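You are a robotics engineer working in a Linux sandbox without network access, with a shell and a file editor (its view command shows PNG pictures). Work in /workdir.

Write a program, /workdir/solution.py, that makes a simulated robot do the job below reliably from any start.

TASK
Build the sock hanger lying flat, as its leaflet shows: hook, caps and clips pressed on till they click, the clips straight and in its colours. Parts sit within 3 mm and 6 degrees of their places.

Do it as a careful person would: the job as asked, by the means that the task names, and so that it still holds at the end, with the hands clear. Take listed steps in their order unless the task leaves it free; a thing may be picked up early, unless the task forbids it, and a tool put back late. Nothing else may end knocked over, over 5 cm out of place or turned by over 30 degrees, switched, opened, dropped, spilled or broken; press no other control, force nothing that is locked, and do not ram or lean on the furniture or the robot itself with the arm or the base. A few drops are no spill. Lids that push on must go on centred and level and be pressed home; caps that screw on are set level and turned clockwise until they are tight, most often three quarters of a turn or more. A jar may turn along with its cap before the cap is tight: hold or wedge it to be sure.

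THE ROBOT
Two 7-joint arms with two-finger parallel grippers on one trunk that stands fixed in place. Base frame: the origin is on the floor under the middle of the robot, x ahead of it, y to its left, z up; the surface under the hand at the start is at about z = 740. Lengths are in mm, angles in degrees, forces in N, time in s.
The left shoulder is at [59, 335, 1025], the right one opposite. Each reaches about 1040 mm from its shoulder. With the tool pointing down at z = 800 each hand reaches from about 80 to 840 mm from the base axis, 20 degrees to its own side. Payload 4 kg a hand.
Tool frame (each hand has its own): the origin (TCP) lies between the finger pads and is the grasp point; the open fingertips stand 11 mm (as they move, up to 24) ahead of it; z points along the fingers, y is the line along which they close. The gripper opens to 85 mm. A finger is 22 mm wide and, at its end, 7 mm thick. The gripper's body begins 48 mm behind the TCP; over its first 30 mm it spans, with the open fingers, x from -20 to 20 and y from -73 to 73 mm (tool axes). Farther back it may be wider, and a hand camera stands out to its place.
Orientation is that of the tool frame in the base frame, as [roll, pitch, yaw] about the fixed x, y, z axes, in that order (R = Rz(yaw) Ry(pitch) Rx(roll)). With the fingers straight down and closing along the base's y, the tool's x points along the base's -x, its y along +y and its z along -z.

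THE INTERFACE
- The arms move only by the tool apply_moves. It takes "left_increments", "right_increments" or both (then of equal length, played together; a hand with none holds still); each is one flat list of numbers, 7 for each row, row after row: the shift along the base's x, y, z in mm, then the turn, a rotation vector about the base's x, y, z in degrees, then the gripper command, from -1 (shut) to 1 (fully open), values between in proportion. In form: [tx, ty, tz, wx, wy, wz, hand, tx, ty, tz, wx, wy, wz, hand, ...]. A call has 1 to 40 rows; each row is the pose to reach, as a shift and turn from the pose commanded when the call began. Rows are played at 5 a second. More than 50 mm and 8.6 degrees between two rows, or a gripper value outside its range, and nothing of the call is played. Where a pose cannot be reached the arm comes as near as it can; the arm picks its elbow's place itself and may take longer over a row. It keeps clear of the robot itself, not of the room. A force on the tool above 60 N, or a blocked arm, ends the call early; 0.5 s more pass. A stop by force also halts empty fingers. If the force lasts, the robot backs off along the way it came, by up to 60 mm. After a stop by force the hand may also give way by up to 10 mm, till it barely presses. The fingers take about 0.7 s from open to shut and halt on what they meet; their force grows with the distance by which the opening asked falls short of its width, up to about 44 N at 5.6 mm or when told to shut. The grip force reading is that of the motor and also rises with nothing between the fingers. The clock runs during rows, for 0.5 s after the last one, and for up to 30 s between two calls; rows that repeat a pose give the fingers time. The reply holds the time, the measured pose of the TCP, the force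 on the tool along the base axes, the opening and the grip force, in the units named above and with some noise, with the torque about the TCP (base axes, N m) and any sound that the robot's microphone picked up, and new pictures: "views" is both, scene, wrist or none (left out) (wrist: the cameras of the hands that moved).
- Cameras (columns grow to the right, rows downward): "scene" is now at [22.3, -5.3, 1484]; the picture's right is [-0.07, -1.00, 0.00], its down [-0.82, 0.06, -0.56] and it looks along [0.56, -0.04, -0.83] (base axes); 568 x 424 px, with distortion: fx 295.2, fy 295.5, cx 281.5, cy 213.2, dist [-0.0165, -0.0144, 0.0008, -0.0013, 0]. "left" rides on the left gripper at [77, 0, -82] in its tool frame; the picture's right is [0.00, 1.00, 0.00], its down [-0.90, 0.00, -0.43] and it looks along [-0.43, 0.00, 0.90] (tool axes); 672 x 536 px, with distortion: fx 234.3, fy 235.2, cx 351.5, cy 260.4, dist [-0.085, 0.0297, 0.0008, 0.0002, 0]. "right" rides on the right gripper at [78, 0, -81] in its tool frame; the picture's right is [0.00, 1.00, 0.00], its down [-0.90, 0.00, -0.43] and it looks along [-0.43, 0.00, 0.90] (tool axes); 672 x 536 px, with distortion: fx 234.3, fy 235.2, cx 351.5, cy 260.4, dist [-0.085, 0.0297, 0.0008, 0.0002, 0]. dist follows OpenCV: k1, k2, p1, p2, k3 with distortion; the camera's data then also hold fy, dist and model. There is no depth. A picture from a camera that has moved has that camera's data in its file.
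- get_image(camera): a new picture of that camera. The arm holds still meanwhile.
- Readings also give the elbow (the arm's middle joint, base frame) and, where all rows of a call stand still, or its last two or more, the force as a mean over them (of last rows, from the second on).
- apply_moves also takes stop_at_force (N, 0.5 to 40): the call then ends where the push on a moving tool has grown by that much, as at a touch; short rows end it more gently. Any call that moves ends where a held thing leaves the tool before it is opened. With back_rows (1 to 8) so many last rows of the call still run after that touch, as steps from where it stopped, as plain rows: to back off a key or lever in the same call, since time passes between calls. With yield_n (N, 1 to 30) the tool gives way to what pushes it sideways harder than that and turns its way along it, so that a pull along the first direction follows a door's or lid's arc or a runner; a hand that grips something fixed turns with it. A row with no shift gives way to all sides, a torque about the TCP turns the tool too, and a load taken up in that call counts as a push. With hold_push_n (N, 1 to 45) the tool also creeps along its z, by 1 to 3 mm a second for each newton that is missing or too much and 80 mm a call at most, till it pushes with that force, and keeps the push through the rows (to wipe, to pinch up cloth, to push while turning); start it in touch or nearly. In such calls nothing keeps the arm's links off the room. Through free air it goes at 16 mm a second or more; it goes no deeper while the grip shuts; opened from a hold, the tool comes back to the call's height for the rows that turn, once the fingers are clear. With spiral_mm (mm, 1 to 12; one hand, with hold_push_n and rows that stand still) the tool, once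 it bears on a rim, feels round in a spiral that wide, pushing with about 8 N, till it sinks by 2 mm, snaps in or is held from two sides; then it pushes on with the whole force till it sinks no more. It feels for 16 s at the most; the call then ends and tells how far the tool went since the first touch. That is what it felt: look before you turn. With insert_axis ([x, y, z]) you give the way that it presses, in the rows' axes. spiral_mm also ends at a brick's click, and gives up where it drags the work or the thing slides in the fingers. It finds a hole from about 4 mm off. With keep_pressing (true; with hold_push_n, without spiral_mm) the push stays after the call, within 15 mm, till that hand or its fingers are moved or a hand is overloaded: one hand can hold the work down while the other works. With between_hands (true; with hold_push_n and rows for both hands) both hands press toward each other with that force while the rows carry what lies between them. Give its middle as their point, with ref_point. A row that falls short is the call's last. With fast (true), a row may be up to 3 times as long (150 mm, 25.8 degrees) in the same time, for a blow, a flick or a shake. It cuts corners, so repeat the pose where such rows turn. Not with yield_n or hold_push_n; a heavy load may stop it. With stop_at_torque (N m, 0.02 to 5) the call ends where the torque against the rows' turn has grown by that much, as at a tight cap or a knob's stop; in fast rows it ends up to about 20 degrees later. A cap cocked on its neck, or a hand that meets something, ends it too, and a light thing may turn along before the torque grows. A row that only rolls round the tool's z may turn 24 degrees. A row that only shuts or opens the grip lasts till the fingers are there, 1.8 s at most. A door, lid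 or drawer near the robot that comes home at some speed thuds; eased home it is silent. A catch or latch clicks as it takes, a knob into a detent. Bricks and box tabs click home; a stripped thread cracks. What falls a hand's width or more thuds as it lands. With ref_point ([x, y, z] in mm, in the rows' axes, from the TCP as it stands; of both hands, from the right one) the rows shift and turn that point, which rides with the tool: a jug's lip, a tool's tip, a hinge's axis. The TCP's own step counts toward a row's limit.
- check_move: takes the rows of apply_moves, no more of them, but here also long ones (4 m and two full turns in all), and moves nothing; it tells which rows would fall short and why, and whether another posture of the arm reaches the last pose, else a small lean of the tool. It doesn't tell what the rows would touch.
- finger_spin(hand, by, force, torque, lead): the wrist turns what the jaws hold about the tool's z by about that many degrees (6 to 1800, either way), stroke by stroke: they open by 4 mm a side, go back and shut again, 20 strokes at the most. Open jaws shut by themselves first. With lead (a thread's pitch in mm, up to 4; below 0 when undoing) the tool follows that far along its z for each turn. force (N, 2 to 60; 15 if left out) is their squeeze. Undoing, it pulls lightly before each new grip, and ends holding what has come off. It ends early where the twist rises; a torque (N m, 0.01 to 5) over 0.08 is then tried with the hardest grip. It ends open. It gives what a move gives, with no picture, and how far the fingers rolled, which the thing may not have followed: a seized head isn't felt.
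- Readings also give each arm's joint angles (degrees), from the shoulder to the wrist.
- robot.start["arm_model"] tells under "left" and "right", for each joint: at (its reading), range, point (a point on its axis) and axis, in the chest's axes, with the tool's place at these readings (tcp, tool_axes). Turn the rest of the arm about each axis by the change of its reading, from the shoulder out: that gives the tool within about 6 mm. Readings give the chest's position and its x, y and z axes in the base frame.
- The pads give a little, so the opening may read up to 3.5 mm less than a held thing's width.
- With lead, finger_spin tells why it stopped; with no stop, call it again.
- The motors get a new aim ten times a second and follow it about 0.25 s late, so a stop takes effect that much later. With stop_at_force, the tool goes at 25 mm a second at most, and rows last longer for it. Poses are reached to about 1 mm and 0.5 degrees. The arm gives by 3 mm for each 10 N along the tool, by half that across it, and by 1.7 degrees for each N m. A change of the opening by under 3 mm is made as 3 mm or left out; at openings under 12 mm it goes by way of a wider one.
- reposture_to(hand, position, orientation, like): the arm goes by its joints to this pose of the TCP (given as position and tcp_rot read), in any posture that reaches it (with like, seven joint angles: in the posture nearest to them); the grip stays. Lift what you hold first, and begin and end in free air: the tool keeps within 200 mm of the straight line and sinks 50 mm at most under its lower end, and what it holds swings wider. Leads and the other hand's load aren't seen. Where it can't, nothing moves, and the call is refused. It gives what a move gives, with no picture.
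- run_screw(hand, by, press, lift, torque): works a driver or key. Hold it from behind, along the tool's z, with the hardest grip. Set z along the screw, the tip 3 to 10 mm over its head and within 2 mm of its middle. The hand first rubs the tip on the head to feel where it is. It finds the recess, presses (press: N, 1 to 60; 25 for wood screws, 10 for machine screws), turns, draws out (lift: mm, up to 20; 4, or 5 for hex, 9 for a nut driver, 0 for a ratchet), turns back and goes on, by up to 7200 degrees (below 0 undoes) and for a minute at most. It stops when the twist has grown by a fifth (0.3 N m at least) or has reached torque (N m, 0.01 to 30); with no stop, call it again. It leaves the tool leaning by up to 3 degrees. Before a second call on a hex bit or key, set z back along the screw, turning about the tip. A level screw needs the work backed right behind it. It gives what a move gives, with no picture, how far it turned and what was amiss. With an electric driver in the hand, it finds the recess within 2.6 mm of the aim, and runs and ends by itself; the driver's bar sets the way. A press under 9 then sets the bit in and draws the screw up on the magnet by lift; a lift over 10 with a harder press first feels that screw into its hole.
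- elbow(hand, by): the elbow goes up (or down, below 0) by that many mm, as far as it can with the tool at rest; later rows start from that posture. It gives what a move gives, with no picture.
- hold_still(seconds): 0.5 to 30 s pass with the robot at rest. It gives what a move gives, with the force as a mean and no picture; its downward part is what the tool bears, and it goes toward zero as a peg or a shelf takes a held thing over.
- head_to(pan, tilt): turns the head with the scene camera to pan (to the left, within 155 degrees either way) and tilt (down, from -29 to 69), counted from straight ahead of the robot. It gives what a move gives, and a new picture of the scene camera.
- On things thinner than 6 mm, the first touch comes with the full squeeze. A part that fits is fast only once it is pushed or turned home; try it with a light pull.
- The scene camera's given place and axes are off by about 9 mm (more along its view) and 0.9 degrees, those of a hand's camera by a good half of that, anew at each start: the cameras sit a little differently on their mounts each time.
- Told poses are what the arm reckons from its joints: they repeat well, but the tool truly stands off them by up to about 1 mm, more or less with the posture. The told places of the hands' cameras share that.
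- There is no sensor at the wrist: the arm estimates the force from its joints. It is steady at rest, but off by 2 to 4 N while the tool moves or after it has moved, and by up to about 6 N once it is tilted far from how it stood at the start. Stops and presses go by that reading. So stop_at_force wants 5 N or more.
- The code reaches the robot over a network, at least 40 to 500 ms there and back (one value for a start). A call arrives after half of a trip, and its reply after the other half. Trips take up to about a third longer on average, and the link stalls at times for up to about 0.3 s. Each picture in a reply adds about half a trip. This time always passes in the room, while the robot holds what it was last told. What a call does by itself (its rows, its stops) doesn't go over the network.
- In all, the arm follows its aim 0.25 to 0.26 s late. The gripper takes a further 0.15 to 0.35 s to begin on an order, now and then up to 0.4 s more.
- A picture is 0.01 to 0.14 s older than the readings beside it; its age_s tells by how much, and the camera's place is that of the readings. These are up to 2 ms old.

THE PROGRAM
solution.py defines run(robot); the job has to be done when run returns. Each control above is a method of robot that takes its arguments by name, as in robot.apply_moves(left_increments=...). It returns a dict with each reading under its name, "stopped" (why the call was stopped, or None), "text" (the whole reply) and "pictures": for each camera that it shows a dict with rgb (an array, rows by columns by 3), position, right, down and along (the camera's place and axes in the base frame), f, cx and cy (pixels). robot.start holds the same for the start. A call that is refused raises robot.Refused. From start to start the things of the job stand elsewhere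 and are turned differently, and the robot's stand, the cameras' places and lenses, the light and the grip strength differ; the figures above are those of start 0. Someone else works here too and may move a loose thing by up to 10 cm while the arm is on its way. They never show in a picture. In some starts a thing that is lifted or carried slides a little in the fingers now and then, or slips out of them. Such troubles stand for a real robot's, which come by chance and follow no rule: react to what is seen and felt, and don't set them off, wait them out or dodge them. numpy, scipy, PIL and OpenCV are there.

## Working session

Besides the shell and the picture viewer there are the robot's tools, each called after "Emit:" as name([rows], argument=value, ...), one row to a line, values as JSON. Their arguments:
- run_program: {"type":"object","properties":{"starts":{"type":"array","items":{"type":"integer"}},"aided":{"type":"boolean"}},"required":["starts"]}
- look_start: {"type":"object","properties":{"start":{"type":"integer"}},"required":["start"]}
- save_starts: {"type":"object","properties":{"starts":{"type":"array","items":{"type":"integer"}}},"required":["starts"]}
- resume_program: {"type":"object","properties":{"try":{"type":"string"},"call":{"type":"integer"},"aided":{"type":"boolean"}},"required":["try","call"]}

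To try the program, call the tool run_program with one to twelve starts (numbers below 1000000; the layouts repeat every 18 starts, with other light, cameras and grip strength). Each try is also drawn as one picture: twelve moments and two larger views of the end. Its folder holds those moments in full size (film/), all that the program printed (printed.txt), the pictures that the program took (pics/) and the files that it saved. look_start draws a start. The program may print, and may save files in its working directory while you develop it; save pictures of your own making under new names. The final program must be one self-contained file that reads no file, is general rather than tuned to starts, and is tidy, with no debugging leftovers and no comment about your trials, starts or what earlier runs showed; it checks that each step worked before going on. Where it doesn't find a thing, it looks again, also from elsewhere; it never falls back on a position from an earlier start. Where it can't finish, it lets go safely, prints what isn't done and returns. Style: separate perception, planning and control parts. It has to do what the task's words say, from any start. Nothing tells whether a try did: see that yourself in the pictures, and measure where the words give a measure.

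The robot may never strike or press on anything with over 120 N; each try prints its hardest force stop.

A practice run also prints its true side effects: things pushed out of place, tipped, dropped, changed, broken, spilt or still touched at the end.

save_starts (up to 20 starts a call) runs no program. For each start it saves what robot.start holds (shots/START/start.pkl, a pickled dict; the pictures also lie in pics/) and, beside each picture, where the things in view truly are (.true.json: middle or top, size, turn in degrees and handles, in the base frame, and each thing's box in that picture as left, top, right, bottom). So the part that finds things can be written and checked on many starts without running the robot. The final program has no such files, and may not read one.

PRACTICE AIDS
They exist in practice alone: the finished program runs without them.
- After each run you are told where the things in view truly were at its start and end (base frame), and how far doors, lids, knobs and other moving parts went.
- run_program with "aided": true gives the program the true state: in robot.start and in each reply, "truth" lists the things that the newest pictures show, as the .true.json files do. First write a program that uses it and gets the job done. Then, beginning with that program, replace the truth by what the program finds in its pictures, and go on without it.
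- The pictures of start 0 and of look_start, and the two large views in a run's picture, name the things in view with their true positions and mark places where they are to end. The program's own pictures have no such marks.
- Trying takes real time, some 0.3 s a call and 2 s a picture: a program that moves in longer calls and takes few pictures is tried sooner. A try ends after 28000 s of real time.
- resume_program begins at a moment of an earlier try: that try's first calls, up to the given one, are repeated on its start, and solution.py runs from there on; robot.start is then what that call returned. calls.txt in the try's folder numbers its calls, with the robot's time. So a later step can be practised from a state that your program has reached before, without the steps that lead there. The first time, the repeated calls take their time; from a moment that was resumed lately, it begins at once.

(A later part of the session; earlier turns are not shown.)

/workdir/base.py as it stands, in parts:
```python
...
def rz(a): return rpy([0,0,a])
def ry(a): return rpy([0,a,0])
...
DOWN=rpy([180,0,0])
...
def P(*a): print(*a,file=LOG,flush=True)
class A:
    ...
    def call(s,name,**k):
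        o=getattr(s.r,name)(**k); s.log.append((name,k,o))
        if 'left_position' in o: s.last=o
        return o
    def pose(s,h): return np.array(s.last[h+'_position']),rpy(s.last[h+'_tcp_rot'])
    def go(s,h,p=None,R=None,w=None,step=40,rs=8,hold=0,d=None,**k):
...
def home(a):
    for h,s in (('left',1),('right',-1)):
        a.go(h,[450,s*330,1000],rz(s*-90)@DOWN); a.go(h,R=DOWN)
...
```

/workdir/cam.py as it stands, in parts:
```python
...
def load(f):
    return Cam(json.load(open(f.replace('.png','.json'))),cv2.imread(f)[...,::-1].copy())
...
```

```bash
cd /workdir; python3 - <<'E'
import pickle,numpy as np
from scipy.spatial.transform import Rotation as Rot
np.set_printoptions(suppress=True,precision=2,linewidth=200)
def rpy(a): return Rot.from_euler('xyz',a,degrees=True).as_matrix()
L=pickle.load(open('runs/009_start0/log.pkl','rb')); st=L[0][2]
C={h:(np.array(st[h+'_position']),rpy(st[h+'_tcp_rot'])) for h in('left','right')}
for n,k,o in L[1:]:
    if n!='apply_moves': continue
    h='left' if 'left_increments' in k else 'right'
    r=np.reshape(k[h+'_increments'],(-1,7))[-1]
    p,R=C[h]; p=p+r[:3]; R=Rot.from_rotvec(r[3:6],degrees=True).as_matrix()@R
    m=np.array(o[h+'_position']); Rm=rpy(o[h+'_tcp_rot'])
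    print(h[0],r[:3].round(1),'err',m-p,Rot.from_matrix(Rm@R.T).as_rotvec(degrees=True),'F',o[h+'_contact_force'],'STOP' if o['stopped'] else '')
    if o['stopped']: p,R=m,Rm
    C[h]=p,R
print(o['text'])
print([o['text'] for n,k,o in L if o and o.get('stopped')][0][:900])
E
```

```text
l [-63.6 152.3 -34.3] err [-0.7  0.4  0.3] [0.  0.  0.1] F [0.2, 1.3, 1.1] 
l [0. 0. 0.] err [ 0.1 -0.8 -0.2] [0.1 0.  0.2] F [-0.9, 2.0, 0.9] 
r [  18.6 -170.1  -63.1] err [-0.3  0.1  0.3] [0.2 0.2 0.1] F [-0.9, 1.1, 1.9] 
r [0. 0. 0.] err [ 0.3  1.  -0.4] [ 0.1 -0.1 -0.1] F [-2.6, -0.3, 0.4] 
l [-31.1 -43.7 -99.8] err [-0.8 -0.7 -0.5] [ 0.2  0.1 -0.1] F [-0.7, 0.1, 1.5] 
l [ 34.   -7.  -69.7] err [ 0.07 -0.24  0.2 ] [ 0.18  0.08 -0.2 ] F [-0.8, 0.8, 1.7] 
l [ -0.9  -0.5 -40.7] err [-0.85 -0.27 -0.7 ] [0.18 0.08 0.  ] F [-1.3, 3.6, 2.3] 
l [  0.9   0.  -14.6] err [-0.18 -0.11 -0.2 ] [0.18 0.08 0.1 ] F [-1.8, 0.1, 1.0] 
l [0. 0. 0.] err [-0.28 -0.11  0.2 ] [ 0.22 -0.01  0.2 ] F [-2.0, 0.0, 1.3] 
l [-0.6 -0.2 54.6] err [-0.7   0.06 -0.2 ] [ 0.26 -0.11  0.3 ] F [-1.2, 1.4, 1.4] 
l [  18.3 -162.1   30.4] err [ 0.2  -0.31 -0.1 ] [ 0.1 -0.1  0. ] F [0.2, 1.4, 0.4] 
l [ -6.9 -14.6 -60.1] err [-0.4  -0.58  0.  ] [0.1 0.1 0.1] F [-1.1, -0.1, 2.7] 
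l [  0.6   0.3 -13.1] err [-0.6   0.45 -0.1 ] [ 0.1 -0.1  0.2] F [-1.5, 1.5, 0.6] 
l [  0.2  -1.  -14.9] err [-0.1   0.18  4.8 ] [ 0.1 -0.2 -0.1] F [-0.9, 1.6, 2.9] STOP
l [ 0.   0.  -2.5] err [ 0.1 -0.1  2.4] [-0.  -0.2  0. ] F [-1.7, 2.0, 6.1] 
l [ 0.   0.  -2.5] err [ 0.2 -0.3  4.7] [-0.  -0.4  0. ] F [-3.5, 3.8, 11.4] 
l [ 0.   0.  -2.5] err [ 0.3 -0.4  7.1] [-0.1 -0.5  0.3] F [-4.7, 3.5, 14.6] 
l [ 0.   0.  -2.5] err [ 0.8 -0.4  9.2] [-0.1 -0.6  0.3] F [-6.3, 4.5, 20.2] 
l [ 0.   0.  -2.5] err [ 1.  -0.5 11.7] [-0.1 -0.6  0.3] F [-7.1, 5.1, 24.1] 
l [ 0.   0.  -2.5] err [ 1.1 -0.7 14.1] [-0.1 -0.5  0.3] F [-8.2, 5.6, 28.2] 
l [ 0.   0.  -2.5] err [ 1.3 -0.8 16.6] [-0.1 -0.5  0.3] F [-9.4, 6.7, 34.4] 
l [ 0.   0.  -2.5] err [ 1.5 -1.1 19. ] [-0.2 -0.6  0.3] F [-9.1, 5.8, 37.4] 
l [ 0.  0. 14.] err [ 1.6 -1.   5.3] [-0.2 -0.5  0.2] F [-1.2, 1.9, 11.7] 
l [0. 0. 5.] err [ 0.5 -0.3  0.8] [-0.1  0.1  0.1] F [-0.8, -0.2, 1.4] 
l [  0.   0. -15.] err [ 0.4 -0.4 15.9] [0.  0.3 0.1] F [-1.8, 1.1, 3.6] STOP
l [0. 0. 0.] err [ 0.1 -0.1 -0.1] [0. 0. 0.] F [-1.5, 0.8, 2.0] 
l [ 0.  0. 60.] err [-0.4  0.  -0.1] [-0.  -0.1  0.1] F [-0.6, 0.0, 0.5] 
l [-14.5 229.  163.3] err [-0.9  0.9 -0.6] [-0.2  0.   0. ] F [-1.6, 1.8, -2.0] 
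r [  9.9  87.3 -99.6] err [-0.1  0.7 -0.4] [-0.1  0.   0.1] F [-1.2, -0.4, 0.7] 
r [ 26.1  -9.1 -70. ] err [ 0.33  1.36 -0.3 ] [0.22 0.01 0.3 ] F [-1.9, -1.0, 1.1] 
r [ -0.4  -0.7 -40.1] err [-0.15  0.73 -0.3 ] [0.13 0.05 0.  ] F [-2.4, -1.0, -0.7] 
r [  0.5   0.6 -15.5] err [ 0.08  0.19 -0.4 ] [0.13 0.05 0.3 ] F [-2.1, -0.8, 1.8] 
r [0. 0. 0.] err [-0.02  0.19 -0.3 ] [0.13 0.05 0.3 ] F [-2.0, -0.8, 1.9] 
r [-0.1  0.5 55.5] err [ 0.    0.85 -0.2 ] [0.04 0.09 0.1 ] F [-0.3, -0.2, -1.9] 
r [-15.8 180.4  29.9] err [0.6  0.85 0.2 ] [ 0.1 -0.1  0.1] F [-1.8, -0.3, -0.4] 
r [-23.6 -14.  -60.4] err [ 0.2   0.15 -0.1 ] [ 0.2 -0.3  0.2] F [-1.2, 0.3, 1.2] 
r [  0.4   0.7 -12.7] err [ 0.    0.05 -0.5 ] [ 0.2 -0.4  0.4] F [-2.7, -0.6, 3.5] 
r [  0.2   0.1 -14.6] err [0.2  0.55 3.  ] [ 0.3 -0.7  0.2] F [-5.0, 0.4, 7.4] 
r [ 0.   0.  -2.5] err [0.3  0.75 5.1 ] [ 0.2 -0.8  0.1] F [-6.2, -0.8, 12.7] 
r [ 0.   0.  -2.5] err [0.4  0.75 7.6 ] [ 0.2 -0.8  0.1] F [-7.3, -1.6, 17.3] 
r [ 0.   0.  -2.5] err [ 0.5   0.75 10.1 ] [ 0.3 -0.8  0.1] F [-8.1, -0.8, 21.0] 
r [ 0.   0.  -2.5] err [ 0.6   0.85 12.6 ] [ 0.3 -0.7  0.1] F [-9.5, -1.7, 27.1] 
r [ 0.   0.  -2.5] err [ 0.7   0.95 15.  ] [ 0.3 -0.8  0.1] F [-9.1, -2.5, 30.7] 
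r [ 0.   0.  -2.5] err [ 0.9   1.25 16.9 ] [ 0.4 -1.   0. ] F [-10.5, -3.4, 35.9] 
r [ 0.  0. 14.] err [1.   1.25 3.1 ] [ 0.4 -0.8  0.1] F [-3.1, 1.8, 6.2] 
r [0. 0. 5.] err [ 0.    0.25 -0.9 ] [ 0.3 -0.3  0.2] F [-3.6, 2.1, -0.6] 
r [  0.   0. -15.] err [ 0.6   0.65 13.3 ] [ 0.3 -0.4  0.2] F [-3.8, 0.7, 1.3] STOP
r [0. 0. 0.] err [-0.3 -0.1 -0.2] [0. 0. 0.] F [-3.1, 1.3, -0.4] 
r [ 0.  0. 60.] err [-0.1  0.3  0. ] [-0.3  0.2  0. ] F [-1.8, 0.1, 0.0] 
r [   2.5 -246.9  165.2] err [-0.9 -0.5  0.3] [-0.2  0.3 -0.2] F [-0.6, 0.3, -1.2] 
r [ 150.8  200.8 -170.3] err [-0.5  0.   0.2] [-0.2  0.4 -0.3] F [-1.9, -0.8, 0.2] 
r [ -0.4 -40.5   0.1] err [-0.7 -0.3  0.3] [-0.2   0.09  0.1 ] F [-1.2, -0.9, -1.2] 
r [31.2 57.3 -0.1] err [-0.6 -0.5 -0.1] [0.36 0.02 0.1 ] F [-2.5, -0.5, -0.1] 
taken
t: 29.3
left_position: [464.5, 101.4, 776.9]
left_tcp_rot: [180.0, -0.1, -0.3]
left_contact_force: [-0.9, 1.6, 2.9]
left_wrist_torque: [-0.11, -0.17, 0.18]
left_width: 18.4
left_grasp_force: 43.6
left_joint angles: [27.4, 41.6, -2.9, 102.2, 3.3, 36.2, -31.9]
left_elbow: [310.0, 206.1, 1339.9]
right_position: [450.2, -329.3, 999.6]
right_tcp_rot: [179.9, 0.1, 0.0]
right_contact_force: [-2.3, 0.3, 0.1]
right_wrist_torque: [-0.03, -0.38, 0.1]
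right_width: 85.2
right_grasp_force: 0.0
right_joint angles: [-5.3, 14.2, -6.7, 99.1, 1.9, 66.9, -1.9]
right_elbow: [162.2, -345.1, 1433.0]
left joints allow a turn about the tool's z of: [260.0, -200.0]
chest position: [0.0, -0.1, 1025.0]
chest axes: [[1.0, 0.0, 0.0], [0.0, 1.0, 0.0], [0.0, 0.0, 1.0]]
head pan, tilt: [-3.8, 55.7]
stopped in row 15 (left hand): the force on the tool changed by as much as was asked; the commanded pose now lies on the ro
```

```bash
cd /workdir; python3 - <<'E'
import pickle
L=pickle.load(open('runs/009_start0/log.pkl','rb'))
print([o['stopped'] for n,k,o in L if o and o.get('stopped')][0])
for r in ('006','007','008'):
  L=pickle.load(open(f'runs/{r}_start0/log.pkl','rb'))
  print(set(o['stopped'][18:] for n,k,o in L if o and o.get('stopped')))
E
cat base.py > solution.py; cat >> solution.py <<'E'
def main(a):
    home(a)
    h='left'
    R=ry(-15)@DOWN
    a.go(h,[520,60,800],R)
    C=np.zeros(3); p0=a.pose(h)[0]
    def rows(*pts,**k):
        r=[]
        for p in pts: r+=[*p,0,0,0,1]
        o=a.call('apply_moves',left_increments=[float(x) for x in r],**k)
        C[:]+=pts[-1]
        P(pts[-1],len(pts),'err',(np.array(o['left_position'])-p0-C).round(1),o['left_tcp_rot'],o['left_contact_force'],o['t'])
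    for i in range(5): rows([0,0,5],[0,0,5],[0,0,2],[0,0,0])
    for d in ([.3,0],[.3,0],[.3,0],[0,.3],[0,.3],[0,.3],[-.3,-.3],[-.3,-.3]): rows([*d,5],[*d,5],[*d,2],[*d,0])
    for i in range(8): rows([0,0,-1])
    for i in range(5): rows([.3,0,0])
    for i in range(5): rows([0,-.3,0])
    for i in range(3): rows([0,0,0],[0,0,0],[0,0,0],[0,0,0],[0,0,0])
    for i in range(4): rows([0,0,15],[0,0,15],[0,0,5],[0,0,2],[0,0,0],[0,0,0],[0,0,0])
    a.go(h,[480,150,900],rz(130)@DOWN); P(a.last['left_joint angles'],a.last['left_elbow'],a.last['t'])
    o=a.call('elbow',hand=h,by=200); P(o['text'])
    a.go(h,R=DOWN); P(a.last['left_joint angles'],a.last['left_elbow'],a.last['t'])
    o=a.call('elbow',hand=h,by=200); P(o['text'])
E
```

```text
stopped in row 15 (left hand): the force on the tool changed by as much as was asked; the commanded pose now lies on the row's line, as far along as the tool got
{"(left hand): the force on the tool changed by as much as was asked; the commanded pose now lies on the row's line, as far along as the tool got", "left hand): the force on the tool changed by as much as was asked; the commanded pose now lies on the row's line, as far along as the tool got"}
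{"(left hand): the force on the tool changed by as much as was asked; the commanded pose now lies on the row's line, as far along as the tool got"}
{'left hand): the force on the tool passed its limit at 182 N (the readings are from after the stop); the commanded pose is now the measured one', "(left hand): the force on the tool changed by as much as was asked; the commanded pose now lies on the row's line, as far along as the tool got", "left hand): the force on the tool changed by as much as was asked; the commanded pose now lies on the row's line, as far along as the tool got"}
```

Emit:
run_program(starts=[0])

```text
start 0: the program ran to its end; ended at 71 s after 47 calls; force stops 0; side effects: none; picture: runs/010_start0/film.png
truly, at the start (base frame, mm): white hanger frame middle [515.0, -15.0, 760.0], turned -90.0 degrees; teal hanger bar middle [329.0, -15.0, 760.0], turned -90.0 degrees; grey hanger link middle [610.0, 408.0, 755.0], turned -35.0 degrees; grey hanger link middle [555.0, -405.0, 755.0], turned -90.0 degrees; teal hanger hook middle [631.0, -113.0, 756.0], turned -53.0 degrees; black press cap middle [505.0, 447.0, 746.0], turned 147.0 degrees; black press cap middle [661.0, 118.0, 746.0], turned -161.0 degrees; black press cap middle [606.0, -205.0, 755.0], turned 31.0 degrees; black press cap middle [738.0, -378.0, 746.0], turned 84.0 degrees; red hanger clip middle [416.0, 39.0, 756.0], turned 10.0 degrees; yellow hanger clip middle [262.0, -233.0, 749.0], turned -78.0 degrees; blue hanger clip middle [425.0, 160.0, 756.0], turned -135.0 degrees; blue hanger clip middle [387.0, -307.0, 756.0], turned 175.0 degrees; yellow hanger clip middle [490.0, -242.0, 756.0], turned -25.0 degrees; red hanger clip middle [430.0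, 360.0, 756.0], turned -90.0 degrees; blue hanger clip middle [301.0, -347.0, 756.0], turned 85.0 degrees
truly, at the end (base frame, mm): white hanger frame middle [515.0, -15.0, 760.0], turned -90.0 degrees; teal hanger bar middle [329.0, -15.0, 760.0], turned -90.0 degrees; grey hanger link middle [610.0, 408.0, 755.0], turned -35.0 degrees; grey hanger link middle [555.0, -405.0, 755.0], turned -90.0 degrees; teal hanger hook middle [631.0, -113.0, 756.0], turned -53.0 degrees; black press cap middle [505.0, 447.0, 746.0], turned 147.0 degrees; black press cap middle [661.0, 118.0, 746.0], turned -161.0 degrees; black press cap middle [606.0, -205.0, 755.0], turned 31.0 degrees; black press cap middle [738.0, -378.0, 746.0], turned 84.0 degrees; red hanger clip middle [416.0, 39.0, 756.0], turned 10.0 degrees; yellow hanger clip middle [262.0, -233.0, 749.0], turned -78.0 degrees; blue hanger clip middle [425.0, 160.0, 756.0], turned -135.0 degrees; blue hanger clip middle [387.0, -307.0, 756.0], turned 175.0 degrees; yellow hanger clip middle [490.0, -242.0, 756.0], turned -25.0 degrees; red hanger clip middle [430.0, 360.0, 756.0], turned -90.0 degrees; blue hanger clip middle [301.0, -347.0, 756.0], turned 85.0 degrees
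```

```bash
cd /workdir; cat $(ls -d runs/* | tail -1)/log.txt | grep -v '^right\|^chest\|^head' | cut -c1-200
```

```text
l [ 450.  330. 1000.] at [449.7, 330.3, 1000.2] F [0.9, 2.2, 1.1] T [-0.22, 0.07, 0.2] w 85.2  
l [ 449.7  330.3 1000.2] at [450.1, 329.9, 1000.0] F [-0.5, 1.3, 1.1] T [-0.15, 0.02, 0.13] w 85.2  
r [ 450. -330. 1000.] at [449.7, -330.0, 999.4] F [-1.4, 1.2, 1.5] T [-0.15, -0.24, 0.13] w 85.2  
r [ 449.7 -330.   999.4] at [450.0, -329.2, 999.8] F [-3.4, -0.3, -0.5] T [0.08, -0.51, 0.04] w 85.2  
l [520.  60. 800.] at [520.8, 59.5, 799.8] F [-2.5, 2.0, 1.2] T [-0.19, -0.17, -0.07] w 85.2  
[0, 0, 0] 4 err [-0.6  0.2  0.8] [-180.0, -14.8, 0.3] [-3.1, 0.4, 1.8] 16.0
[0, 0, 0] 4 err [-0.9  0.5  0.5] [-180.0, -14.8, 0.3] [-1.6, 2.9, -0.1] 17.4
[0, 0, 0] 4 err [-1.   0.4  0.1] [-180.0, -14.8, 0.3] [-1.0, 0.2, 4.7] 18.9
[0, 0, 0] 4 err [-1.3  0.7 -0.2] [-180.0, -14.8, 0.3] [-2.9, 0.5, 1.2] 20.3
[0, 0, 0] 4 err [-0.8  0.4  0. ] [-180.0, -14.8, 0.3] [0.2, 1.4, 1.7] 21.7
[0.3, 0, 0] 4 err [-0.3  0.3  0.3] [-180.0, -14.8, 0.3] [0.1, 1.2, 2.3] 23.1
[0.3, 0, 0] 4 err [-1.1  0.5 -0.2] [-180.0, -14.8, 0.3] [-1.3, -0.2, 2.4] 24.5
[0.3, 0, 0] 4 err [-0.6 -0.3  0.1] [-180.0, -14.8, 0.3] [0.1, 0.7, 2.8] 25.9
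[0, 0.3, 0] 4 err [-0.7  0.2  0.5] [-180.0, -14.8, 0.3] [-0.3, 1.1, 1.5] 27.4
[0, 0.3, 0] 4 err [-0.8  0.5  0. ] [-180.0, -14.8, 0.3] [-0.7, 0.8, 1.3] 28.8
[0, 0.3, 0] 4 err [-1.2  0.5  0. ] [-180.0, -14.8, 0.3] [-2.7, 1.3, 0.2] 30.2
[-0.3, -0.3, 0] 4 err [-0.8  0.2  0.1] [-180.0, -14.8, 0.3] [-1.7, 0.3, 1.7] 31.6
[-0.3, -0.3, 0] 4 err [-0.7  0.5 -0.5] [-180.0, -14.8, 0.3] [-1.0, 0.9, 0.9] 33.0
[0, 0, -1] 1 err [-0.7  0.5  0.7] [-180.0, -14.8, 0.3] [-1.1, 1.0, 0.9] 33.8
[0, 0, -1] 1 err [-1.   0.4  0.7] [-180.0, -14.8, 0.3] [-2.0, 2.0, 1.6] 34.6
[0, 0, -1] 1 err [-0.6  0.6  0.8] [-180.0, -14.8, 0.3] [-1.3, 3.3, 1.5] 35.5
[0, 0, -1] 1 err [-1.   0.7  0.4] [-180.0, -14.8, 0.3] [-1.2, -1.4, 0.8] 36.3
[0, 0, -1] 1 err [-0.9  0.6  0.5] [-180.0, -14.8, 0.3] [-2.8, 0.1, 2.3] 37.1
[0, 0, -1] 1 err [-1.1  0.7  0.4] [-179.9, -14.8, 0.3] [-0.4, 0.7, 0.0] 37.9
[0, 0, -1] 1 err [-1.   0.6  0.4] [-179.9, -14.8, 0.3] [-1.4, -0.2, 1.2] 38.7
[0, 0, -1] 1 err [-1.2  0.6  0.1] [-179.9, -14.8, 0.3] [-0.8, -0.3, 3.6] 39.5
[0.3, 0, 0] 1 err [-1.5  0.5  0.3] [-180.0, -14.8, 0.3] [-0.9, -0.3, 3.6] 40.4
[0.3, 0, 0] 1 err [-0.6  0.5  0.5] [-180.0, -14.8, 0.3] [-1.6, 2.1, 2.6] 41.2
[0.3, 0, 0] 1 err [-1.   0.6  0.3] [-180.0, -14.8, 0.3] [-1.6, 2.1, 2.7] 42.0
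[0.3, 0, 0] 1 err [-1.3  0.5  0.4] [-180.0, -14.8, 0.3] [-1.7, 2.1, 2.6] 42.8
[0.3, 0, 0] 1 err [-1.6  0.5  0.4] [-180.0, -14.8, 0.3] [-1.6, 2.1, 2.6] 43.6
[0, -0.3, 0] 1 err [-1.6  0.8  0.4] [-180.0, -14.8, 0.3] [-1.5, 2.1, 2.6] 44.4
[0, -0.3, 0] 1 err [-0.7 -0.1  0.4] [-180.0, -14.8, 0.3] [-1.6, 0.9, 2.7] 45.2
[0, -0.3, 0] 1 err [-0.8  0.3  0.4] [-180.0, -14.8, 0.3] [-1.5, 1.1, 2.6] 46.1
[0, -0.3, 0] 1 err [-0.7  0.6  0.4] [-180.0, -14.8, 0.3] [-1.6, 1.0, 2.7] 46.9
[0, -0.3, 0] 1 err [-0.7 -0.1  0.5] [-180.0, -14.8, 0.3] [-1.7, 1.5, 2.0] 47.7
[0, 0, 0] 5 err [-0.7 -0.   0.4] [-180.0, -14.8, 0.3] [-1.8, 1.5, 2.0] 49.3
[0, 0, 0] 5 err [-0.7 -0.   0.4] [-180.0, -14.8, 0.3] [-1.7, 1.4, 2.1] 50.9
[0, 0, 0] 5 err [-0.7 -0.   0.4] [-180.0, -14.8, 0.3] [-1.8, 1.4, 2.0] 52.5
[0, 0, 0] 7 err [-1.2  0.4  0. ] [-179.9, -14.8, 0.3] [0.6, 2.5, 1.5] 54.6
[0, 0, 0] 7 err [-1.1  0.8  0.3] [-180.0, -14.8, 0.3] [-2.6, 0.6, 0.8] 56.6
[0, 0, 0] 7 err [-1.   0.3  0. ] [-180.0, -14.8, 0.3] [-0.1, 1.6, 1.5] 58.6
[0, 0, 0] 7 err [-1.   0.3 -0.3] [-179.9, -14.8, 0.3] [-0.2, -0.3, 0.8] 60.6
l [480. 150. 900.] at [479.8, 149.9, 900.4] F [-1.2, -1.5, 1.1] T [0.27, -0.13, 0.2] w 85.2  
[45.6, 31.0, 33.5, 98.1, -19.6, 56.7, -135.2] [218.1, 176.9, 1384.2] 64.6
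t: 65.9
left_position: [480.0, 150.1, 900.4]
left_tcp_rot: [179.7, -0.1, 129.9]
left_contact_force: [-0.8, 1.4, 1.0]
left_wrist_torque: [-0.32, 0.08, 0.23]
left_width: 85.2
left_grasp_force: 0.0
left_joint angles: [38.4, 29.5, 22.3, 97.8, -12.7, 55.3, -141.3]
left_elbow: [228.1, 205.0, 1390.0]
left hand out of reach, approached as far as the arm can: row 1
l [480.  150.1 900.4] at [480.1, 150.1, 900.2] F [-0.9, 0.3, 1.2] T [-0.03, -0.2, 0.18] w 85.2  
[15.3, 29.6, -11.7, 96.6, 7.4, 54.8, -29.5] [261.1, 281.1, 1391.0] 69.9
t: 70.8
left_position: [480.0, 150.1, 900.2]
left_tcp_rot: [-179.7, 0.0, -0.1]
left_contact_force: [-0.8, 0.2, 0.6]
left_wrist_torque: [-0.06, -0.16, 0.17]
left_width: 85.2
left_grasp_force: 0.0
left_joint angles: [15.3, 29.5, -11.6, 96.6, 7.3, 54.7, -29.7]
left_elbow: [260.0, 280.9, 1391.9]
left hand out of reach, approached as far as the arm can: row 1
```

```bash
cd /workdir; mkdir -p src data; cat > src/00_head.py <<'E'
"""Builds the sock hanger that the leaflet shows, with the two hand cameras as the only eyes.

Lengths are in mm, angles in degrees, forces in N. A pose is a 4 x 4 matrix.
"""
import itertools
from dataclasses import dataclass, field

import cv2
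import numpy as np
from scipy.optimize import least_squares
from scipy.spatial import ConvexHull
from scipy.spatial.transform import Rotation


# ======================================================================================
# Geometry
# ======================================================================================

SIDES = ('left', 'right')
UP = np.array([0.0, 0.0, 1.0])


def shift(x=0.0, y=0.0, z=0.0):
    pose = np.eye(4)
    pose[:3, 3] = x, y, z
    return pose


def turn(x=0.0, y=0.0, z=0.0):
    """The pose that turns by a rotation vector."""
    pose = np.eye(4)
    pose[:3, :3] = cv2.Rodrigues(np.radians([x, y, z]).astype(float))[0]
    return pose


def rotation_vector(pose):
    return Rotation.from_matrix(pose[:3, :3]).as_rotvec(degrees=True)


def inverse(pose):
    result = np.eye(4)
    result[:3, :3] = pose[:3, :3].T
    result[:3, 3] = -pose[:3, :3].T @ pose[:3, 3]
    return result


def apply(pose, points):
    return np.asarray(points, float) @ pose[:3, :3].T + pose[:3, 3]


def place_of(pose):
    return pose[:3, 3].copy()


def at_height(pose, z):
    return shift(z=z - pose[2, 3]) @ pose


def turned_about(pose, point, vector):
    return shift(*point) @ turn(*vector) @ shift(*-np.asarray(point)) @ pose


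def heading(pose):
    """The turn of a pose about the vertical, whatever its tilt."""
    return np.degrees(np.arctan2(pose[1, 0] - pose[0, 1], pose[0, 0] + pose[1, 1]))


def wrap(angle):
    return (angle + 180.0) % 360.0 - 180.0


def distance(a, b):
    """The level distance between two poses."""
    return float(np.hypot(*(a[:2, 3] - b[:2, 3])))


DOWN = turn(x=180)


def tool_axes(yaw=0.0, pitch=0.0, roll=0.0):
    """Fingers down, the camera toward yaw; pitch leans the fingertips toward the camera's side."""
    return turn(z=yaw) @ turn(y=-pitch) @ turn(x=roll) @ DOWN


class Trouble(Exception):
    """A step did not go as planned."""
E
cat > src/40_kinematics.py <<'E'


# ======================================================================================
# Planning: the arm's reach and the room
# ======================================================================================

CAMERA_IN_TOOL = np.array([77.0, 0.0, -82.0])
HAND_BALLS = np.array([  # x, y, z in the tool frame and radius
    [0, 0, 5, 22], [0, 30, -20, 22], [0, -30, -20, 22], [0, 52, -60, 23], [0, -52, -60, 23],
    [0, 0, -90, 42], [77, 0, -92, 34], [0, 0, -150, 48], [0, 0, -230, 48], [0, 0, -310, 55]], float)
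ELBOW_RADIUS = 60.0
JOINT_MARGIN = np.array([12.0, 8.0, 12.0, 8.0, 12.0, 6.0, 12.0])
LEAST_ELBOW_BEND = 22.0
ROW_SHIFT, ROW_TURN = 45.0, 8.0


class Kinematics:
    """One arm's joints, and how they move when the tool is led along a path."""

    def __init__(self, start, side):
        model, chest = start['arm_model'][side], np.array(start['chest position'])
        self.zero = np.array(model['at'], float)
        self.points = np.array(model['point']) + chest
        self.axes = np.array(model['axis']) / np.linalg.norm(model['axis'], axis=1)[:, None]
        self.cross = np.array([np.cross(np.eye(3), axis) for axis in self.axes])
        self.tool = shift(*(np.array(model['tcp']) + chest))
        self.tool[:3, :3] = Rotation.from_matrix(np.array(model['tool_axes']).T).as_matrix()
        limits = np.array(model['range'])
        self.low, self.high = limits[:, 0] + JOINT_MARGIN, limits[:, 1] - JOINT_MARGIN
        self.low[3] = LEAST_ELBOW_BEND
        self.shoulder = self.points[1]

    def forward(self, joints):
        """The tool's pose, a point on each joint's axis, and the Jacobian (m and rad)."""
        angles = np.radians(joints - self.zero)[:, None, None]
        turns = np.eye(3) + np.sin(angles) * self.cross + (1 - np.cos(angles)) * self.cross @ self.cross
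        pose, points, axes = np.eye(4), np.empty((7, 3)), np.empty((7, 3))
        for i, (point, rotation) in enumerate(zip(self.points, turns)):
            points[i], axes[i] = pose[:3, :3] @ point + pose[:3, 3], pose[:3, :3] @ self.axes[i]
            pose[:3, :3] = pose[:3, :3] @ rotation
            pose[:3, 3] = points[i] - pose[:3, :3] @ point
        pose = pose @ self.tool
        return pose, points, np.vstack([np.cross(axes, pose[:3, 3] - points).T / 1000, axes.T])

    def follow(self, joints, goal):
        """The joints after the least motion that brings the tool to a near pose, or None."""
        for _ in range(8):
            pose, _, jacobian = self.forward(joints)
            twist = goal[:3, :3] @ pose[:3, :3].T
            error = np.r_[(goal[:3, 3] - pose[:3, 3]) / 1000, (twist - twist.T)[[2, 0, 1], [1, 2, 0]] / 2]
            if np.abs(error).max() < 1e-3:
                return joints
            step = np.linalg.solve(jacobian @ jacobian.T + 1e-5 * np.eye(6), error)
            joints = joints + np.degrees(jacobian.T @ step)
        return None

    def swivel(self, joints):
        """How far the elbow has swung to the left of its highest place."""
        points = self.forward(joints)[1]
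        reach = points[5] - points[1]
        left = np.cross(UP, reach)
        top = np.cross(reach, left)
        elbow = points[3] - points[1]
        return np.degrees(np.arctan2(elbow @ left / np.linalg.norm(left), elbow @ top / np.linalg.norm(top)))

    def with_swivel(self, joints, swivel):
        """The joints that hold the tool still while the elbow swings to this angle, or None."""
        pose = self.forward(joints)[0]
        for _ in range(30):
            now = self.swivel(joints)
            if abs(swivel - now) < 1:
                return joints
            idle = np.linalg.svd(self.forward(joints)[2])[2][-1]
            step = (swivel - now) / (self.swivel(joints + idle) - now)
            joints = self.follow(joints + idle * np.clip(step, -10, 10), pose)
            if joints is None:
                break
        return None

    def path(self, joints, start, goal, row_shift=ROW_SHIFT):
        """Evenly spaced poses to the goal, turning the way round that the wrist allows."""
        yaws = [heading(pose @ DOWN) for pose in (start, goal)]
        tilts = [rotation_vector(turn(z=-yaw) @ pose @ DOWN) for yaw, pose in zip(yaws, (start, goal))]
        reaches = [apply(pose, [0, 0, -310]) - self.shoulder for pose in (start, goal)]
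        swing = wrap(np.degrees(np.arctan2(reaches[1][1], reaches[1][0]) - np.arctan2(reaches[0][1], reaches[0][0])))
        sense = -np.sign(self.axes[6] @ self.tool[:3, 2])
        spin = wrap(yaws[1] - yaws[0])
        if abs(spin) > 30:
            spin = min((spin - 360, spin, spin + 360), key=lambda s: abs(joints[6] + sense * (s - swing)))
        travel = goal[:3, 3] - start[:3, 3]
        count = int(np.ceil(max(1, np.linalg.norm(travel) / row_shift,
                                (abs(spin) + np.linalg.norm(tilts[1] - tilts[0])) / ROW_TURN)))
        return [shift(*(start[:3, 3] + s * travel)) @ turn(z=yaws[0] + s * spin)
                @ turn(*(tilts[0] + s * (tilts[1] - tilts[0]))) @ DOWN for s in np.arange(1, count + 1) / count]

    def rehearse(self, joints, goals, room):
        """The joints after passing through the goals, or None if a limit or the room is in the way."""
        pose = self.forward(joints)[0]
        low, high = np.minimum(self.low, joints), np.maximum(self.high, joints)
        least = min(0.0, self.clearance(joints, room) - 1)
        for goal in goals:
            for pose in self.path(joints, pose, goal):
                joints = self.follow(joints, pose)
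                if joints is None or np.any(joints < low) or np.any(joints > high):
                    return None
                if self.clearance(joints, room) < least:
                    return None
        return joints

    def clearance(self, joints, room):
        pose, points, _ = self.forward(joints)
        centres = np.vstack([apply(pose, HAND_BALLS[:, :3]), (points[3] + points[5]) / 2, points[3]])
        return room.clearance(centres, np.r_[HAND_BALLS[:, 3], ELBOW_RADIUS, ELBOW_RADIUS])


@dataclass
class Room:
    """What the arms have to keep clear of: the walls at the table's sides, the leaflet and the table."""
    right_wall: float = -500.0
    left_wall: float = 500.0
    leaflet: np.ndarray = None  # the middle of its lower edge; x points to its back, y along the edge
    floor: float = 775.0

    def clearance(self, centres, radii):
        gaps = np.minimum(self.left_wall - centres[:, 1], centres[:, 1] - self.right_wall)
        gaps[3:] = np.minimum(gaps[3:], centres[3:, 2] - self.floor)
        if self.leaflet is not None:
            x, y, z = apply(inverse(self.leaflet), centres).T
            lean = np.radians(LEAFLET_LEAN)
            outside = np.array([z * np.sin(lean) - x * np.cos(lean), np.abs(y) - LEAFLET_SIZE[0] / 2,
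                                z - LEAFLET_SIZE[1] * np.cos(lean)])
            gaps = np.minimum(gaps, np.linalg.norm(np.maximum(outside, 0), axis=0))
        return float((gaps - radii).min() - 8)


LEAFLET_SIZE = (420.0, 297.0)
LEAFLET_LEAN = 30.0
E
cat > src/60_arm.py <<'E'


# ======================================================================================
# Control: one arm
# ======================================================================================

FULL_OPENING = 85.0


class Arm:
    """Moves one arm, and keeps track of what it was told and what it reads."""

    def __init__(self, robot, side):
        self.robot, self.side = robot, side
        self.kinematics = Kinematics(robot.start, side)
        self.mount = np.eye(4)
        self.read(robot.start)
        self.aim = self.pose
        self.opening = min(self.width, FULL_OPENING)

    def read(self, reply):
        self.pose = shift(*reply[self.side + '_position'])
        self.pose[:3, :3] = Rotation.from_euler('xyz', reply[self.side + '_tcp_rot'], degrees=True).as_matrix()
        self.joints = np.array(reply[self.side + '_joint angles'], float)
        self.force = np.array(reply.get(self.side + '_mean force') or reply[self.side + '_contact_force'], float)
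        self.width = reply[self.side + '_width']
        self.text = reply['text']

    def play(self, poses, opening=None, **options):
        """Plays poses as rows. Returns why the arm stopped early, or None."""
        if opening is not None:
            self.opening = opening
        grip = float(np.clip(2 * self.opening / FULL_OPENING - 1, -1, 1))
        while poses:
            rows = []
            for pose in poses[:40]:
                twist = rotation_vector(pose @ inverse(self.aim))
                if rows and np.linalg.norm(twist) > 165:
                    break
                rows.append([*(pose[:3, 3] - self.aim[:3, 3]), *twist, grip])
            reply = self.robot.apply_moves(**{self.side + '_increments': np.ravel(rows).tolist()}, **options)
            self.read(reply)
            self.aim, poses = poses[len(rows) - 1], poses[len(rows):]
            stopped = reply['stopped'] or ('out of reach' if 'out of reach' in self.text else None)
            if stopped:
                self.aim = self.pose
                return stopped
        return None

    def rows(self, goals, row_shift=ROW_SHIFT):
        poses, joints = [self.aim], self.joints
        for goal in goals:
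            leg = self.kinematics.path(joints, poses[-1], goal, row_shift)
            poses += leg
            for pose in leg if len(goals) > 1 else ():
                followed = self.kinematics.follow(joints, pose)
                joints = joints if followed is None else followed
        return poses[1:]

    def move(self, *goals, opening=None, row_shift=ROW_SHIFT):
        """Goes through the goals in free air."""
        stopped = self.play(self.rows(goals, row_shift), opening)
        if stopped:
            raise Trouble(f'the {self.side} arm was stopped: {stopped}')
        if np.linalg.norm(self.pose[:3, 3] - self.aim[:3, 3]) > 2.5:
            self.aim = self.pose

    def swing_elbow(self, joints):
        angles = Rotation.from_matrix(self.pose[:3, :3]).as_euler('xyz', degrees=True)
        self.read(self.robot.reposture_to(hand=self.side, position=self.pose[:3, 3].tolist(),
                                          orientation=angles.tolist(), like=joints.tolist()))
        self.aim = self.pose
E
cat > dev_data.py <<'E'

import pickle
LOG=open('log.txt','w')
def P(*a): print(*a,file=LOG,flush=True)
def view_pose(X,d,yaw,pitch,roll=0,lean=0,sh=None,ray=-10):
    R=tool_axes(yaw,pitch,roll)
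    if lean:
        r=np.r_[(X-sh)[:2],0]; r/=np.linalg.norm(r); R=turn(*(np.cross(r,UP)*lean))@R
    dr=R[:3,:3]@np.array([np.sin(np.radians(ray)),0,np.cos(np.radians(ray))])
    return shift(*(X-d*dr-R[:3,:3]@CAMERA_IN_TOOL))@R
def run(robot):
    D=[]; T={}
    arms={s:Arm(robot,s) for s in SIDES}; room=Room()
    def pic(a,tag):
        o=robot.get_image(camera=a.side); a.read(o)
        p=dict(o['pictures'][a.side]); p.update(tag=tag,side=a.side,tool=a.pose,truth=o['truth'],width=a.width,joints=a.joints); D.append(p)
        for t in o['truth']:
            for k in [k for k in T if k[0]==t['name'] and np.hypot(k[1]-t['centre'][0],k[2]-t['centre'][1])<8]: del T[k]
            T[(t['name'],*t['centre'][:2])]=t
    def go(a,goals,tag=''):
        K=a.kinematics
        for sw in (None,0,12,-12,24,-24):
            q=a.joints if sw is None else K.with_swivel(a.joints,sw)
            if sw is None and abs(K.swivel(q))>22: continue
            if q is None: continue
            e=K.rehearse(q,goals,room)
            if e is not None:
                if sw is not None:
                    a.swing_elbow(q); P('swivel',sw,K.swivel(a.joints).round(1),a.text.split('\n')[0])
                try: a.move(*goals)
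                except Trouble as x: P('TROUBLE',x)
                P(a.side,tag,a.pose[:3,3],a.joints,'pred err',abs(e-a.joints).max().round(1),'sw',K.swivel(a.joints).round(),a.text.split('\n')[0])
                return True
        return False
    def look(a,X,d,yaw,pitch,roll=0,tag='',ray=-10):
        for lean in (0,10,20,30):
            g=view_pose(np.array(X,float),d,yaw,pitch,roll,lean,a.kinematics.shoulder,ray)
            if go(a,[g],f'{tag} lean {lean}'): pic(a,tag); return True
        P('cannot look',a.side,tag); return False
    sg={'left':1,'right':-1}
    try:
        for s,a in arms.items():
            p=dict(robot.start['pictures'][s]); p.update(tag='start',side=s,tool=a.pose,truth=robot.start['truth'],width=a.width); D.append(p)
        for s,a in arms.items():
            P(go(a,[shift(380,sg[s]*280,1000)@tool_axes(0,20)],'home')); pic(a,'home')
        F=np.array([t for t in T.values() if 'frame' in t['name']][0]['centre'])
        fx,y0=515+50*round((F[0]-515)/50),-15+50*round((F[1]+15)/50); bx=fx-65
        room.left_wall,room.right_wall=y0+620,y0-620
        park=lambda a:go(a,[shift(250,sg[a.side]*360,1000)@tool_axes(0,0)],'park')
        park(arms['right'])
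        for s,a in arms.items():
            for dx in (-140,-30):
                look(a,[bx+dx,y0+sg[s]*280,749],330,0,20,tag='survey',ray=-20)
            for d,yaw,pitch,roll in ((260,60*sg[s],10,0),(300,0,10,0),(260,-70*sg[s],10,0),(230,0,10,-25*sg[s]),(180,0,20,0),(250,0,40,0)):
                look(a,F,d,yaw,pitch,roll,'cal')
            look(a,[fx+245,y0+sg[s]*80,810],290,0,60,tag='leaflet')
            go(a,[shift(fx-100,y0+sg[s]*150,900)@tool_axes(0,15)])
            room.leaflet=shift(fx+215,y0,740)
            todo=[t for t in T.values() if (t['centre'][1]>y0)==(s=='left') and 'frame' not in t['name']]
            while todo:
                t=min(todo,key=lambda t:np.hypot(*(np.array(t['centre'])-a.pose[:3,3])[:2])); todo.remove(t)
                yaw=0 if 'cap' in t['name'] else (t['yaw']+90+90)%180-90
                look(a,t['centre'],170,yaw,15,tag=('part',t),ray=-15) or look(a,t['centre'],200,0,15,tag=('part',t),ray=-15)
            room.leaflet=None
            go(a,[at_height(a.aim,900)]); park(a)
    finally:
        pickle.dump(dict(pics=D,things=list(T.values()),start={k:v for k,v in robot.start.items() if k!='pictures'}),open('data.pkl','wb'))
E
cat src/00_head.py src/40_kinematics.py src/60_arm.py dev_data.py > solution.py; python3 - <<'E'
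import pickle,time
exec(open('solution.py').read().split('import pickle')[0])
st=pickle.load(open('shots/0/start.pkl','rb'))
for s,g in(('left',1),('right',-1)):
    K=Kinematics(st,s); q=np.array(st[s+'_joint angles']); t=time.time()
    e=K.rehearse(q,[shift(380,g*280,1000)@tool_axes(0,20)],Room()); print(e.round(),K.swivel(q),K.swivel(e),time.time()-t, K.with_swivel(e,0).round())
E
rm -f log.txt
```

```text
[-18.  -8. -26. 126.  -1.  42.  -8.] 24.29303712579117 -5.857219728142101 0.013459444046020508 [ 11.  -8.  -1. 126.   6.  42. -16.]
[-23.  -8. -30. 126.  -2.  42.  -7.] -17.597651960492836 6.8731681524239665 0.030732393264770508 [ 14.  -8.   1. 126.   7.  42. -17.]
```

Emit:
run_program(starts=[0,16], aided=true)

```text
start 0: the program crashed; ended at 9 s after 4 calls; force stops 0; side effects: none; picture: runs/011_start0/film.png
truly, at the start (base frame, mm): white hanger frame middle [515.0, -15.0, 760.0], turned -90.0 degrees; teal hanger bar middle [329.0, -15.0, 760.0], turned -90.0 degrees; grey hanger link middle [610.0, 408.0, 755.0], turned -35.0 degrees; grey hanger link middle [555.0, -405.0, 755.0], turned -90.0 degrees; teal hanger hook middle [631.0, -113.0, 756.0], turned -53.0 degrees; black press cap middle [505.0, 447.0, 746.0], turned 147.0 degrees; black press cap middle [661.0, 118.0, 746.0], turned -161.0 degrees; black press cap middle [606.0, -205.0, 755.0], turned 31.0 degrees; black press cap middle [738.0, -378.0, 746.0], turned 84.0 degrees; red hanger clip middle [416.0, 39.0, 756.0], turned 10.0 degrees; yellow hanger clip middle [262.0, -233.0, 749.0], turned -78.0 degrees; blue hanger clip middle [425.0, 160.0, 756.0], turned -135.0 degrees; blue hanger clip middle [387.0, -307.0, 756.0], turned 175.0 degrees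; yellow hanger clip middle [490.0, -242.0, 756.0], turned -25.0 degrees; red hanger clip middle [430.0, 360.0, 756.0], turned -90.0 degrees; blue hanger clip middle [301.0, -347.0, 756.0], turned 85.0 degrees
truly, at the end (base frame, mm): white hanger frame middle [515.0, -15.0, 760.0], turned -90.0 degrees; teal hanger bar middle [329.0, -15.0, 760.0], turned -90.0 degrees; grey hanger link middle [610.0, 408.0, 755.0], turned -35.0 degrees; grey hanger link middle [555.0, -405.0, 755.0], turned -90.0 degrees; teal hanger hook middle [631.0, -113.0, 756.0], turned -53.0 degrees; black press cap middle [505.0, 447.0, 746.0], turned 147.0 degrees; black press cap middle [661.0, 118.0, 746.0], turned -161.0 degrees; black press cap middle [606.0, -205.0, 755.0], turned 31.0 degrees; red hanger clip middle [416.0, 39.0, 756.0], turned 10.0 degrees; yellow hanger clip middle [262.0, -233.0, 749.0], turned -78.0 degrees; blue hanger clip middle [425.0, 160.0, 756.0], turned -135.0 degrees; blue hanger clip middle [387.0, -307.0, 756.0], turned 175.0 degrees; yellow hanger clip middle [490.0, -242.0, 756.0], turned -25.0 degrees; red hanger clip middle [430.0, 360.0, 756.0], turned -90.0 degrees; blue hanger clip middle [301.0, -347.0, 756.0], turned 85.0 degrees; red hanger clip middle [449.0, 286.0, 756.0], turned -157.0 degrees
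Traceback (most recent call last):
  File "solution.py", line 340, in run
    P(go(a,[shift(380,sg[s]*280,1000)@tool_axes(0,20)],'home')); pic(a,'home')
                                                                 ~~~^^^^^^^^^^
  File "solution.py", line 310, in pic
    o=robot.get_image(camera=a.side); a.read(o)
                                      ~~~~~~^^^
  File "solution.py", line 245, in read
    self.pose = shift(*reply[self.side + '_position'])
                       ~~~~~^^^^^^^^^^^^^^^^^^^^^^^^^
KeyError: 'left_position'

start 16: the program crashed; ended at 7 s after 3 calls; force stops 0; side effects: none; picture: runs/011_start16/film.png
truly, at the start (base frame, mm): white hanger frame middle [711.0, -111.0, 760.0], turned -90.0 degrees; teal hanger bar middle [525.0, -112.0, 760.0], turned -90.0 degrees; grey hanger link middle [819.0, 221.0, 755.0], turned -30.0 degrees; grey hanger link middle [820.0, -526.0, 755.0], turned -89.0 degrees; teal hanger hook middle [787.0, -348.0, 756.0], turned 105.0 degrees; black press cap middle [843.0, 75.0, 746.0], turned 121.0 degrees; black press cap middle [784.0, 325.0, 755.0], turned -142.0 degrees; black press cap middle [861.0, -203.0, 746.0], turned -158.0 degrees; black press cap middle [777.0, -268.0, 755.0], turned 90.0 degrees; red hanger clip middle [515.0, 240.0, 756.0], turned 119.0 degrees; yellow hanger clip middle [464.0, -193.0, 749.0], turned -82.0 degrees; blue hanger clip middle [627.0, 245.0, 756.0], turned -5.0 degrees; blue hanger clip middle [588.0, -549.0, 757.0], turned -6.0 degrees; yellow hanger clip middle [520.0, -508.0, 756.0], turned 117.0 degrees; red hanger clip middle [614.0, -15.0, 756.0], turned -176.0 degrees; blue hanger clip middle [578.0, -191.0, 756.0], turned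 21.0 degrees
truly, at the end (base frame, mm): white hanger frame middle [711.0, -111.0, 760.0], turned -90.0 degrees; teal hanger bar middle [525.0, -112.0, 760.0], turned -90.0 degrees; grey hanger link middle [819.0, 221.0, 755.0], turned -30.0 degrees; grey hanger link middle [820.0, -526.0, 755.0], turned -89.0 degrees; teal hanger hook middle [787.0, -348.0, 756.0], turned 105.0 degrees; black press cap middle [843.0, 75.0, 746.0], turned 121.0 degrees; black press cap middle [784.0, 325.0, 755.0], turned -142.0 degrees; black press cap middle [861.0, -203.0, 746.0], turned -158.0 degrees; black press cap middle [777.0, -268.0, 755.0], turned 90.0 degrees; red hanger clip middle [515.0, 240.0, 756.0], turned 119.0 degrees; yellow hanger clip middle [464.0, -193.0, 749.0], turned -82.0 degrees; blue hanger clip middle [627.0, 245.0, 756.0], turned -5.0 degrees; blue hanger clip middle [588.0, -549.0, 757.0], turned -6.0 degrees; yellow hanger clip middle [520.0, -508.0, 756.0], turned 117.0 degrees; red hanger clip middle [614.0, -15.0, 756.0], turned -176.0 degrees; blue hanger clip middle [578.0, -191.0, 756.0], turned 21.0 degrees
Traceback (most recent call last):
  File "solution.py", line 340, in run
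    P(go(a,[shift(380,sg[s]*280,1000)@tool_axes(0,20)],'home')); pic(a,'home')
                                                                 ~~~^^^^^^^^^^
  File "solution.py", line 310, in pic
    o=robot.get_image(camera=a.side); a.read(o)
                                      ~~~~~~^^^
  File "solution.py", line 245, in read
    self.pose = shift(*reply[self.side + '_position'])
                       ~~~~~^^^^^^^^^^^^^^^^^^^^^^^^^
KeyError: 'left_position'
```

```bash
cd /workdir; ls runs; for d in $(ls -d runs/* | tail -2); do echo $d; sed -E "s/\('part', \{'name': '([a-z ]*)'[^}]*\}\)/\1/; s/  */ /g" $d/log.txt | cut -c1-170; done
```

```text
002_start0
003_start0
005_start0
006_start0
007_start0
008_start0
009_start0
010_start0
011_start0
011_start16
runs/011_start0
swivel 0 1.4 t: 2.6
left home [ 380.1 280.7 1000. ] [ 13.9 -7.5 1.1 126.2 6.8 42.1 -17.5] pred err 10.5 sw -0.0 t: 9.1
True
runs/011_start16
left home [ 380.2 279.8 1000.6] [ 0.2 -7.7 -10.8 126.2 3.4 41.4 -13.4] pred err 1.7 sw -3.0 t: 6.3
True
```

```bash
cd /workdir; sed -i 's/o=robot.get_image(camera=a.side); a.read(o)/o=robot.get_image(camera=a.side)/' dev_data.py; cat src/00_head.py src/40_kinematics.py src/60_arm.py dev_data.py > solution.py
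```

```text
(no output)
```

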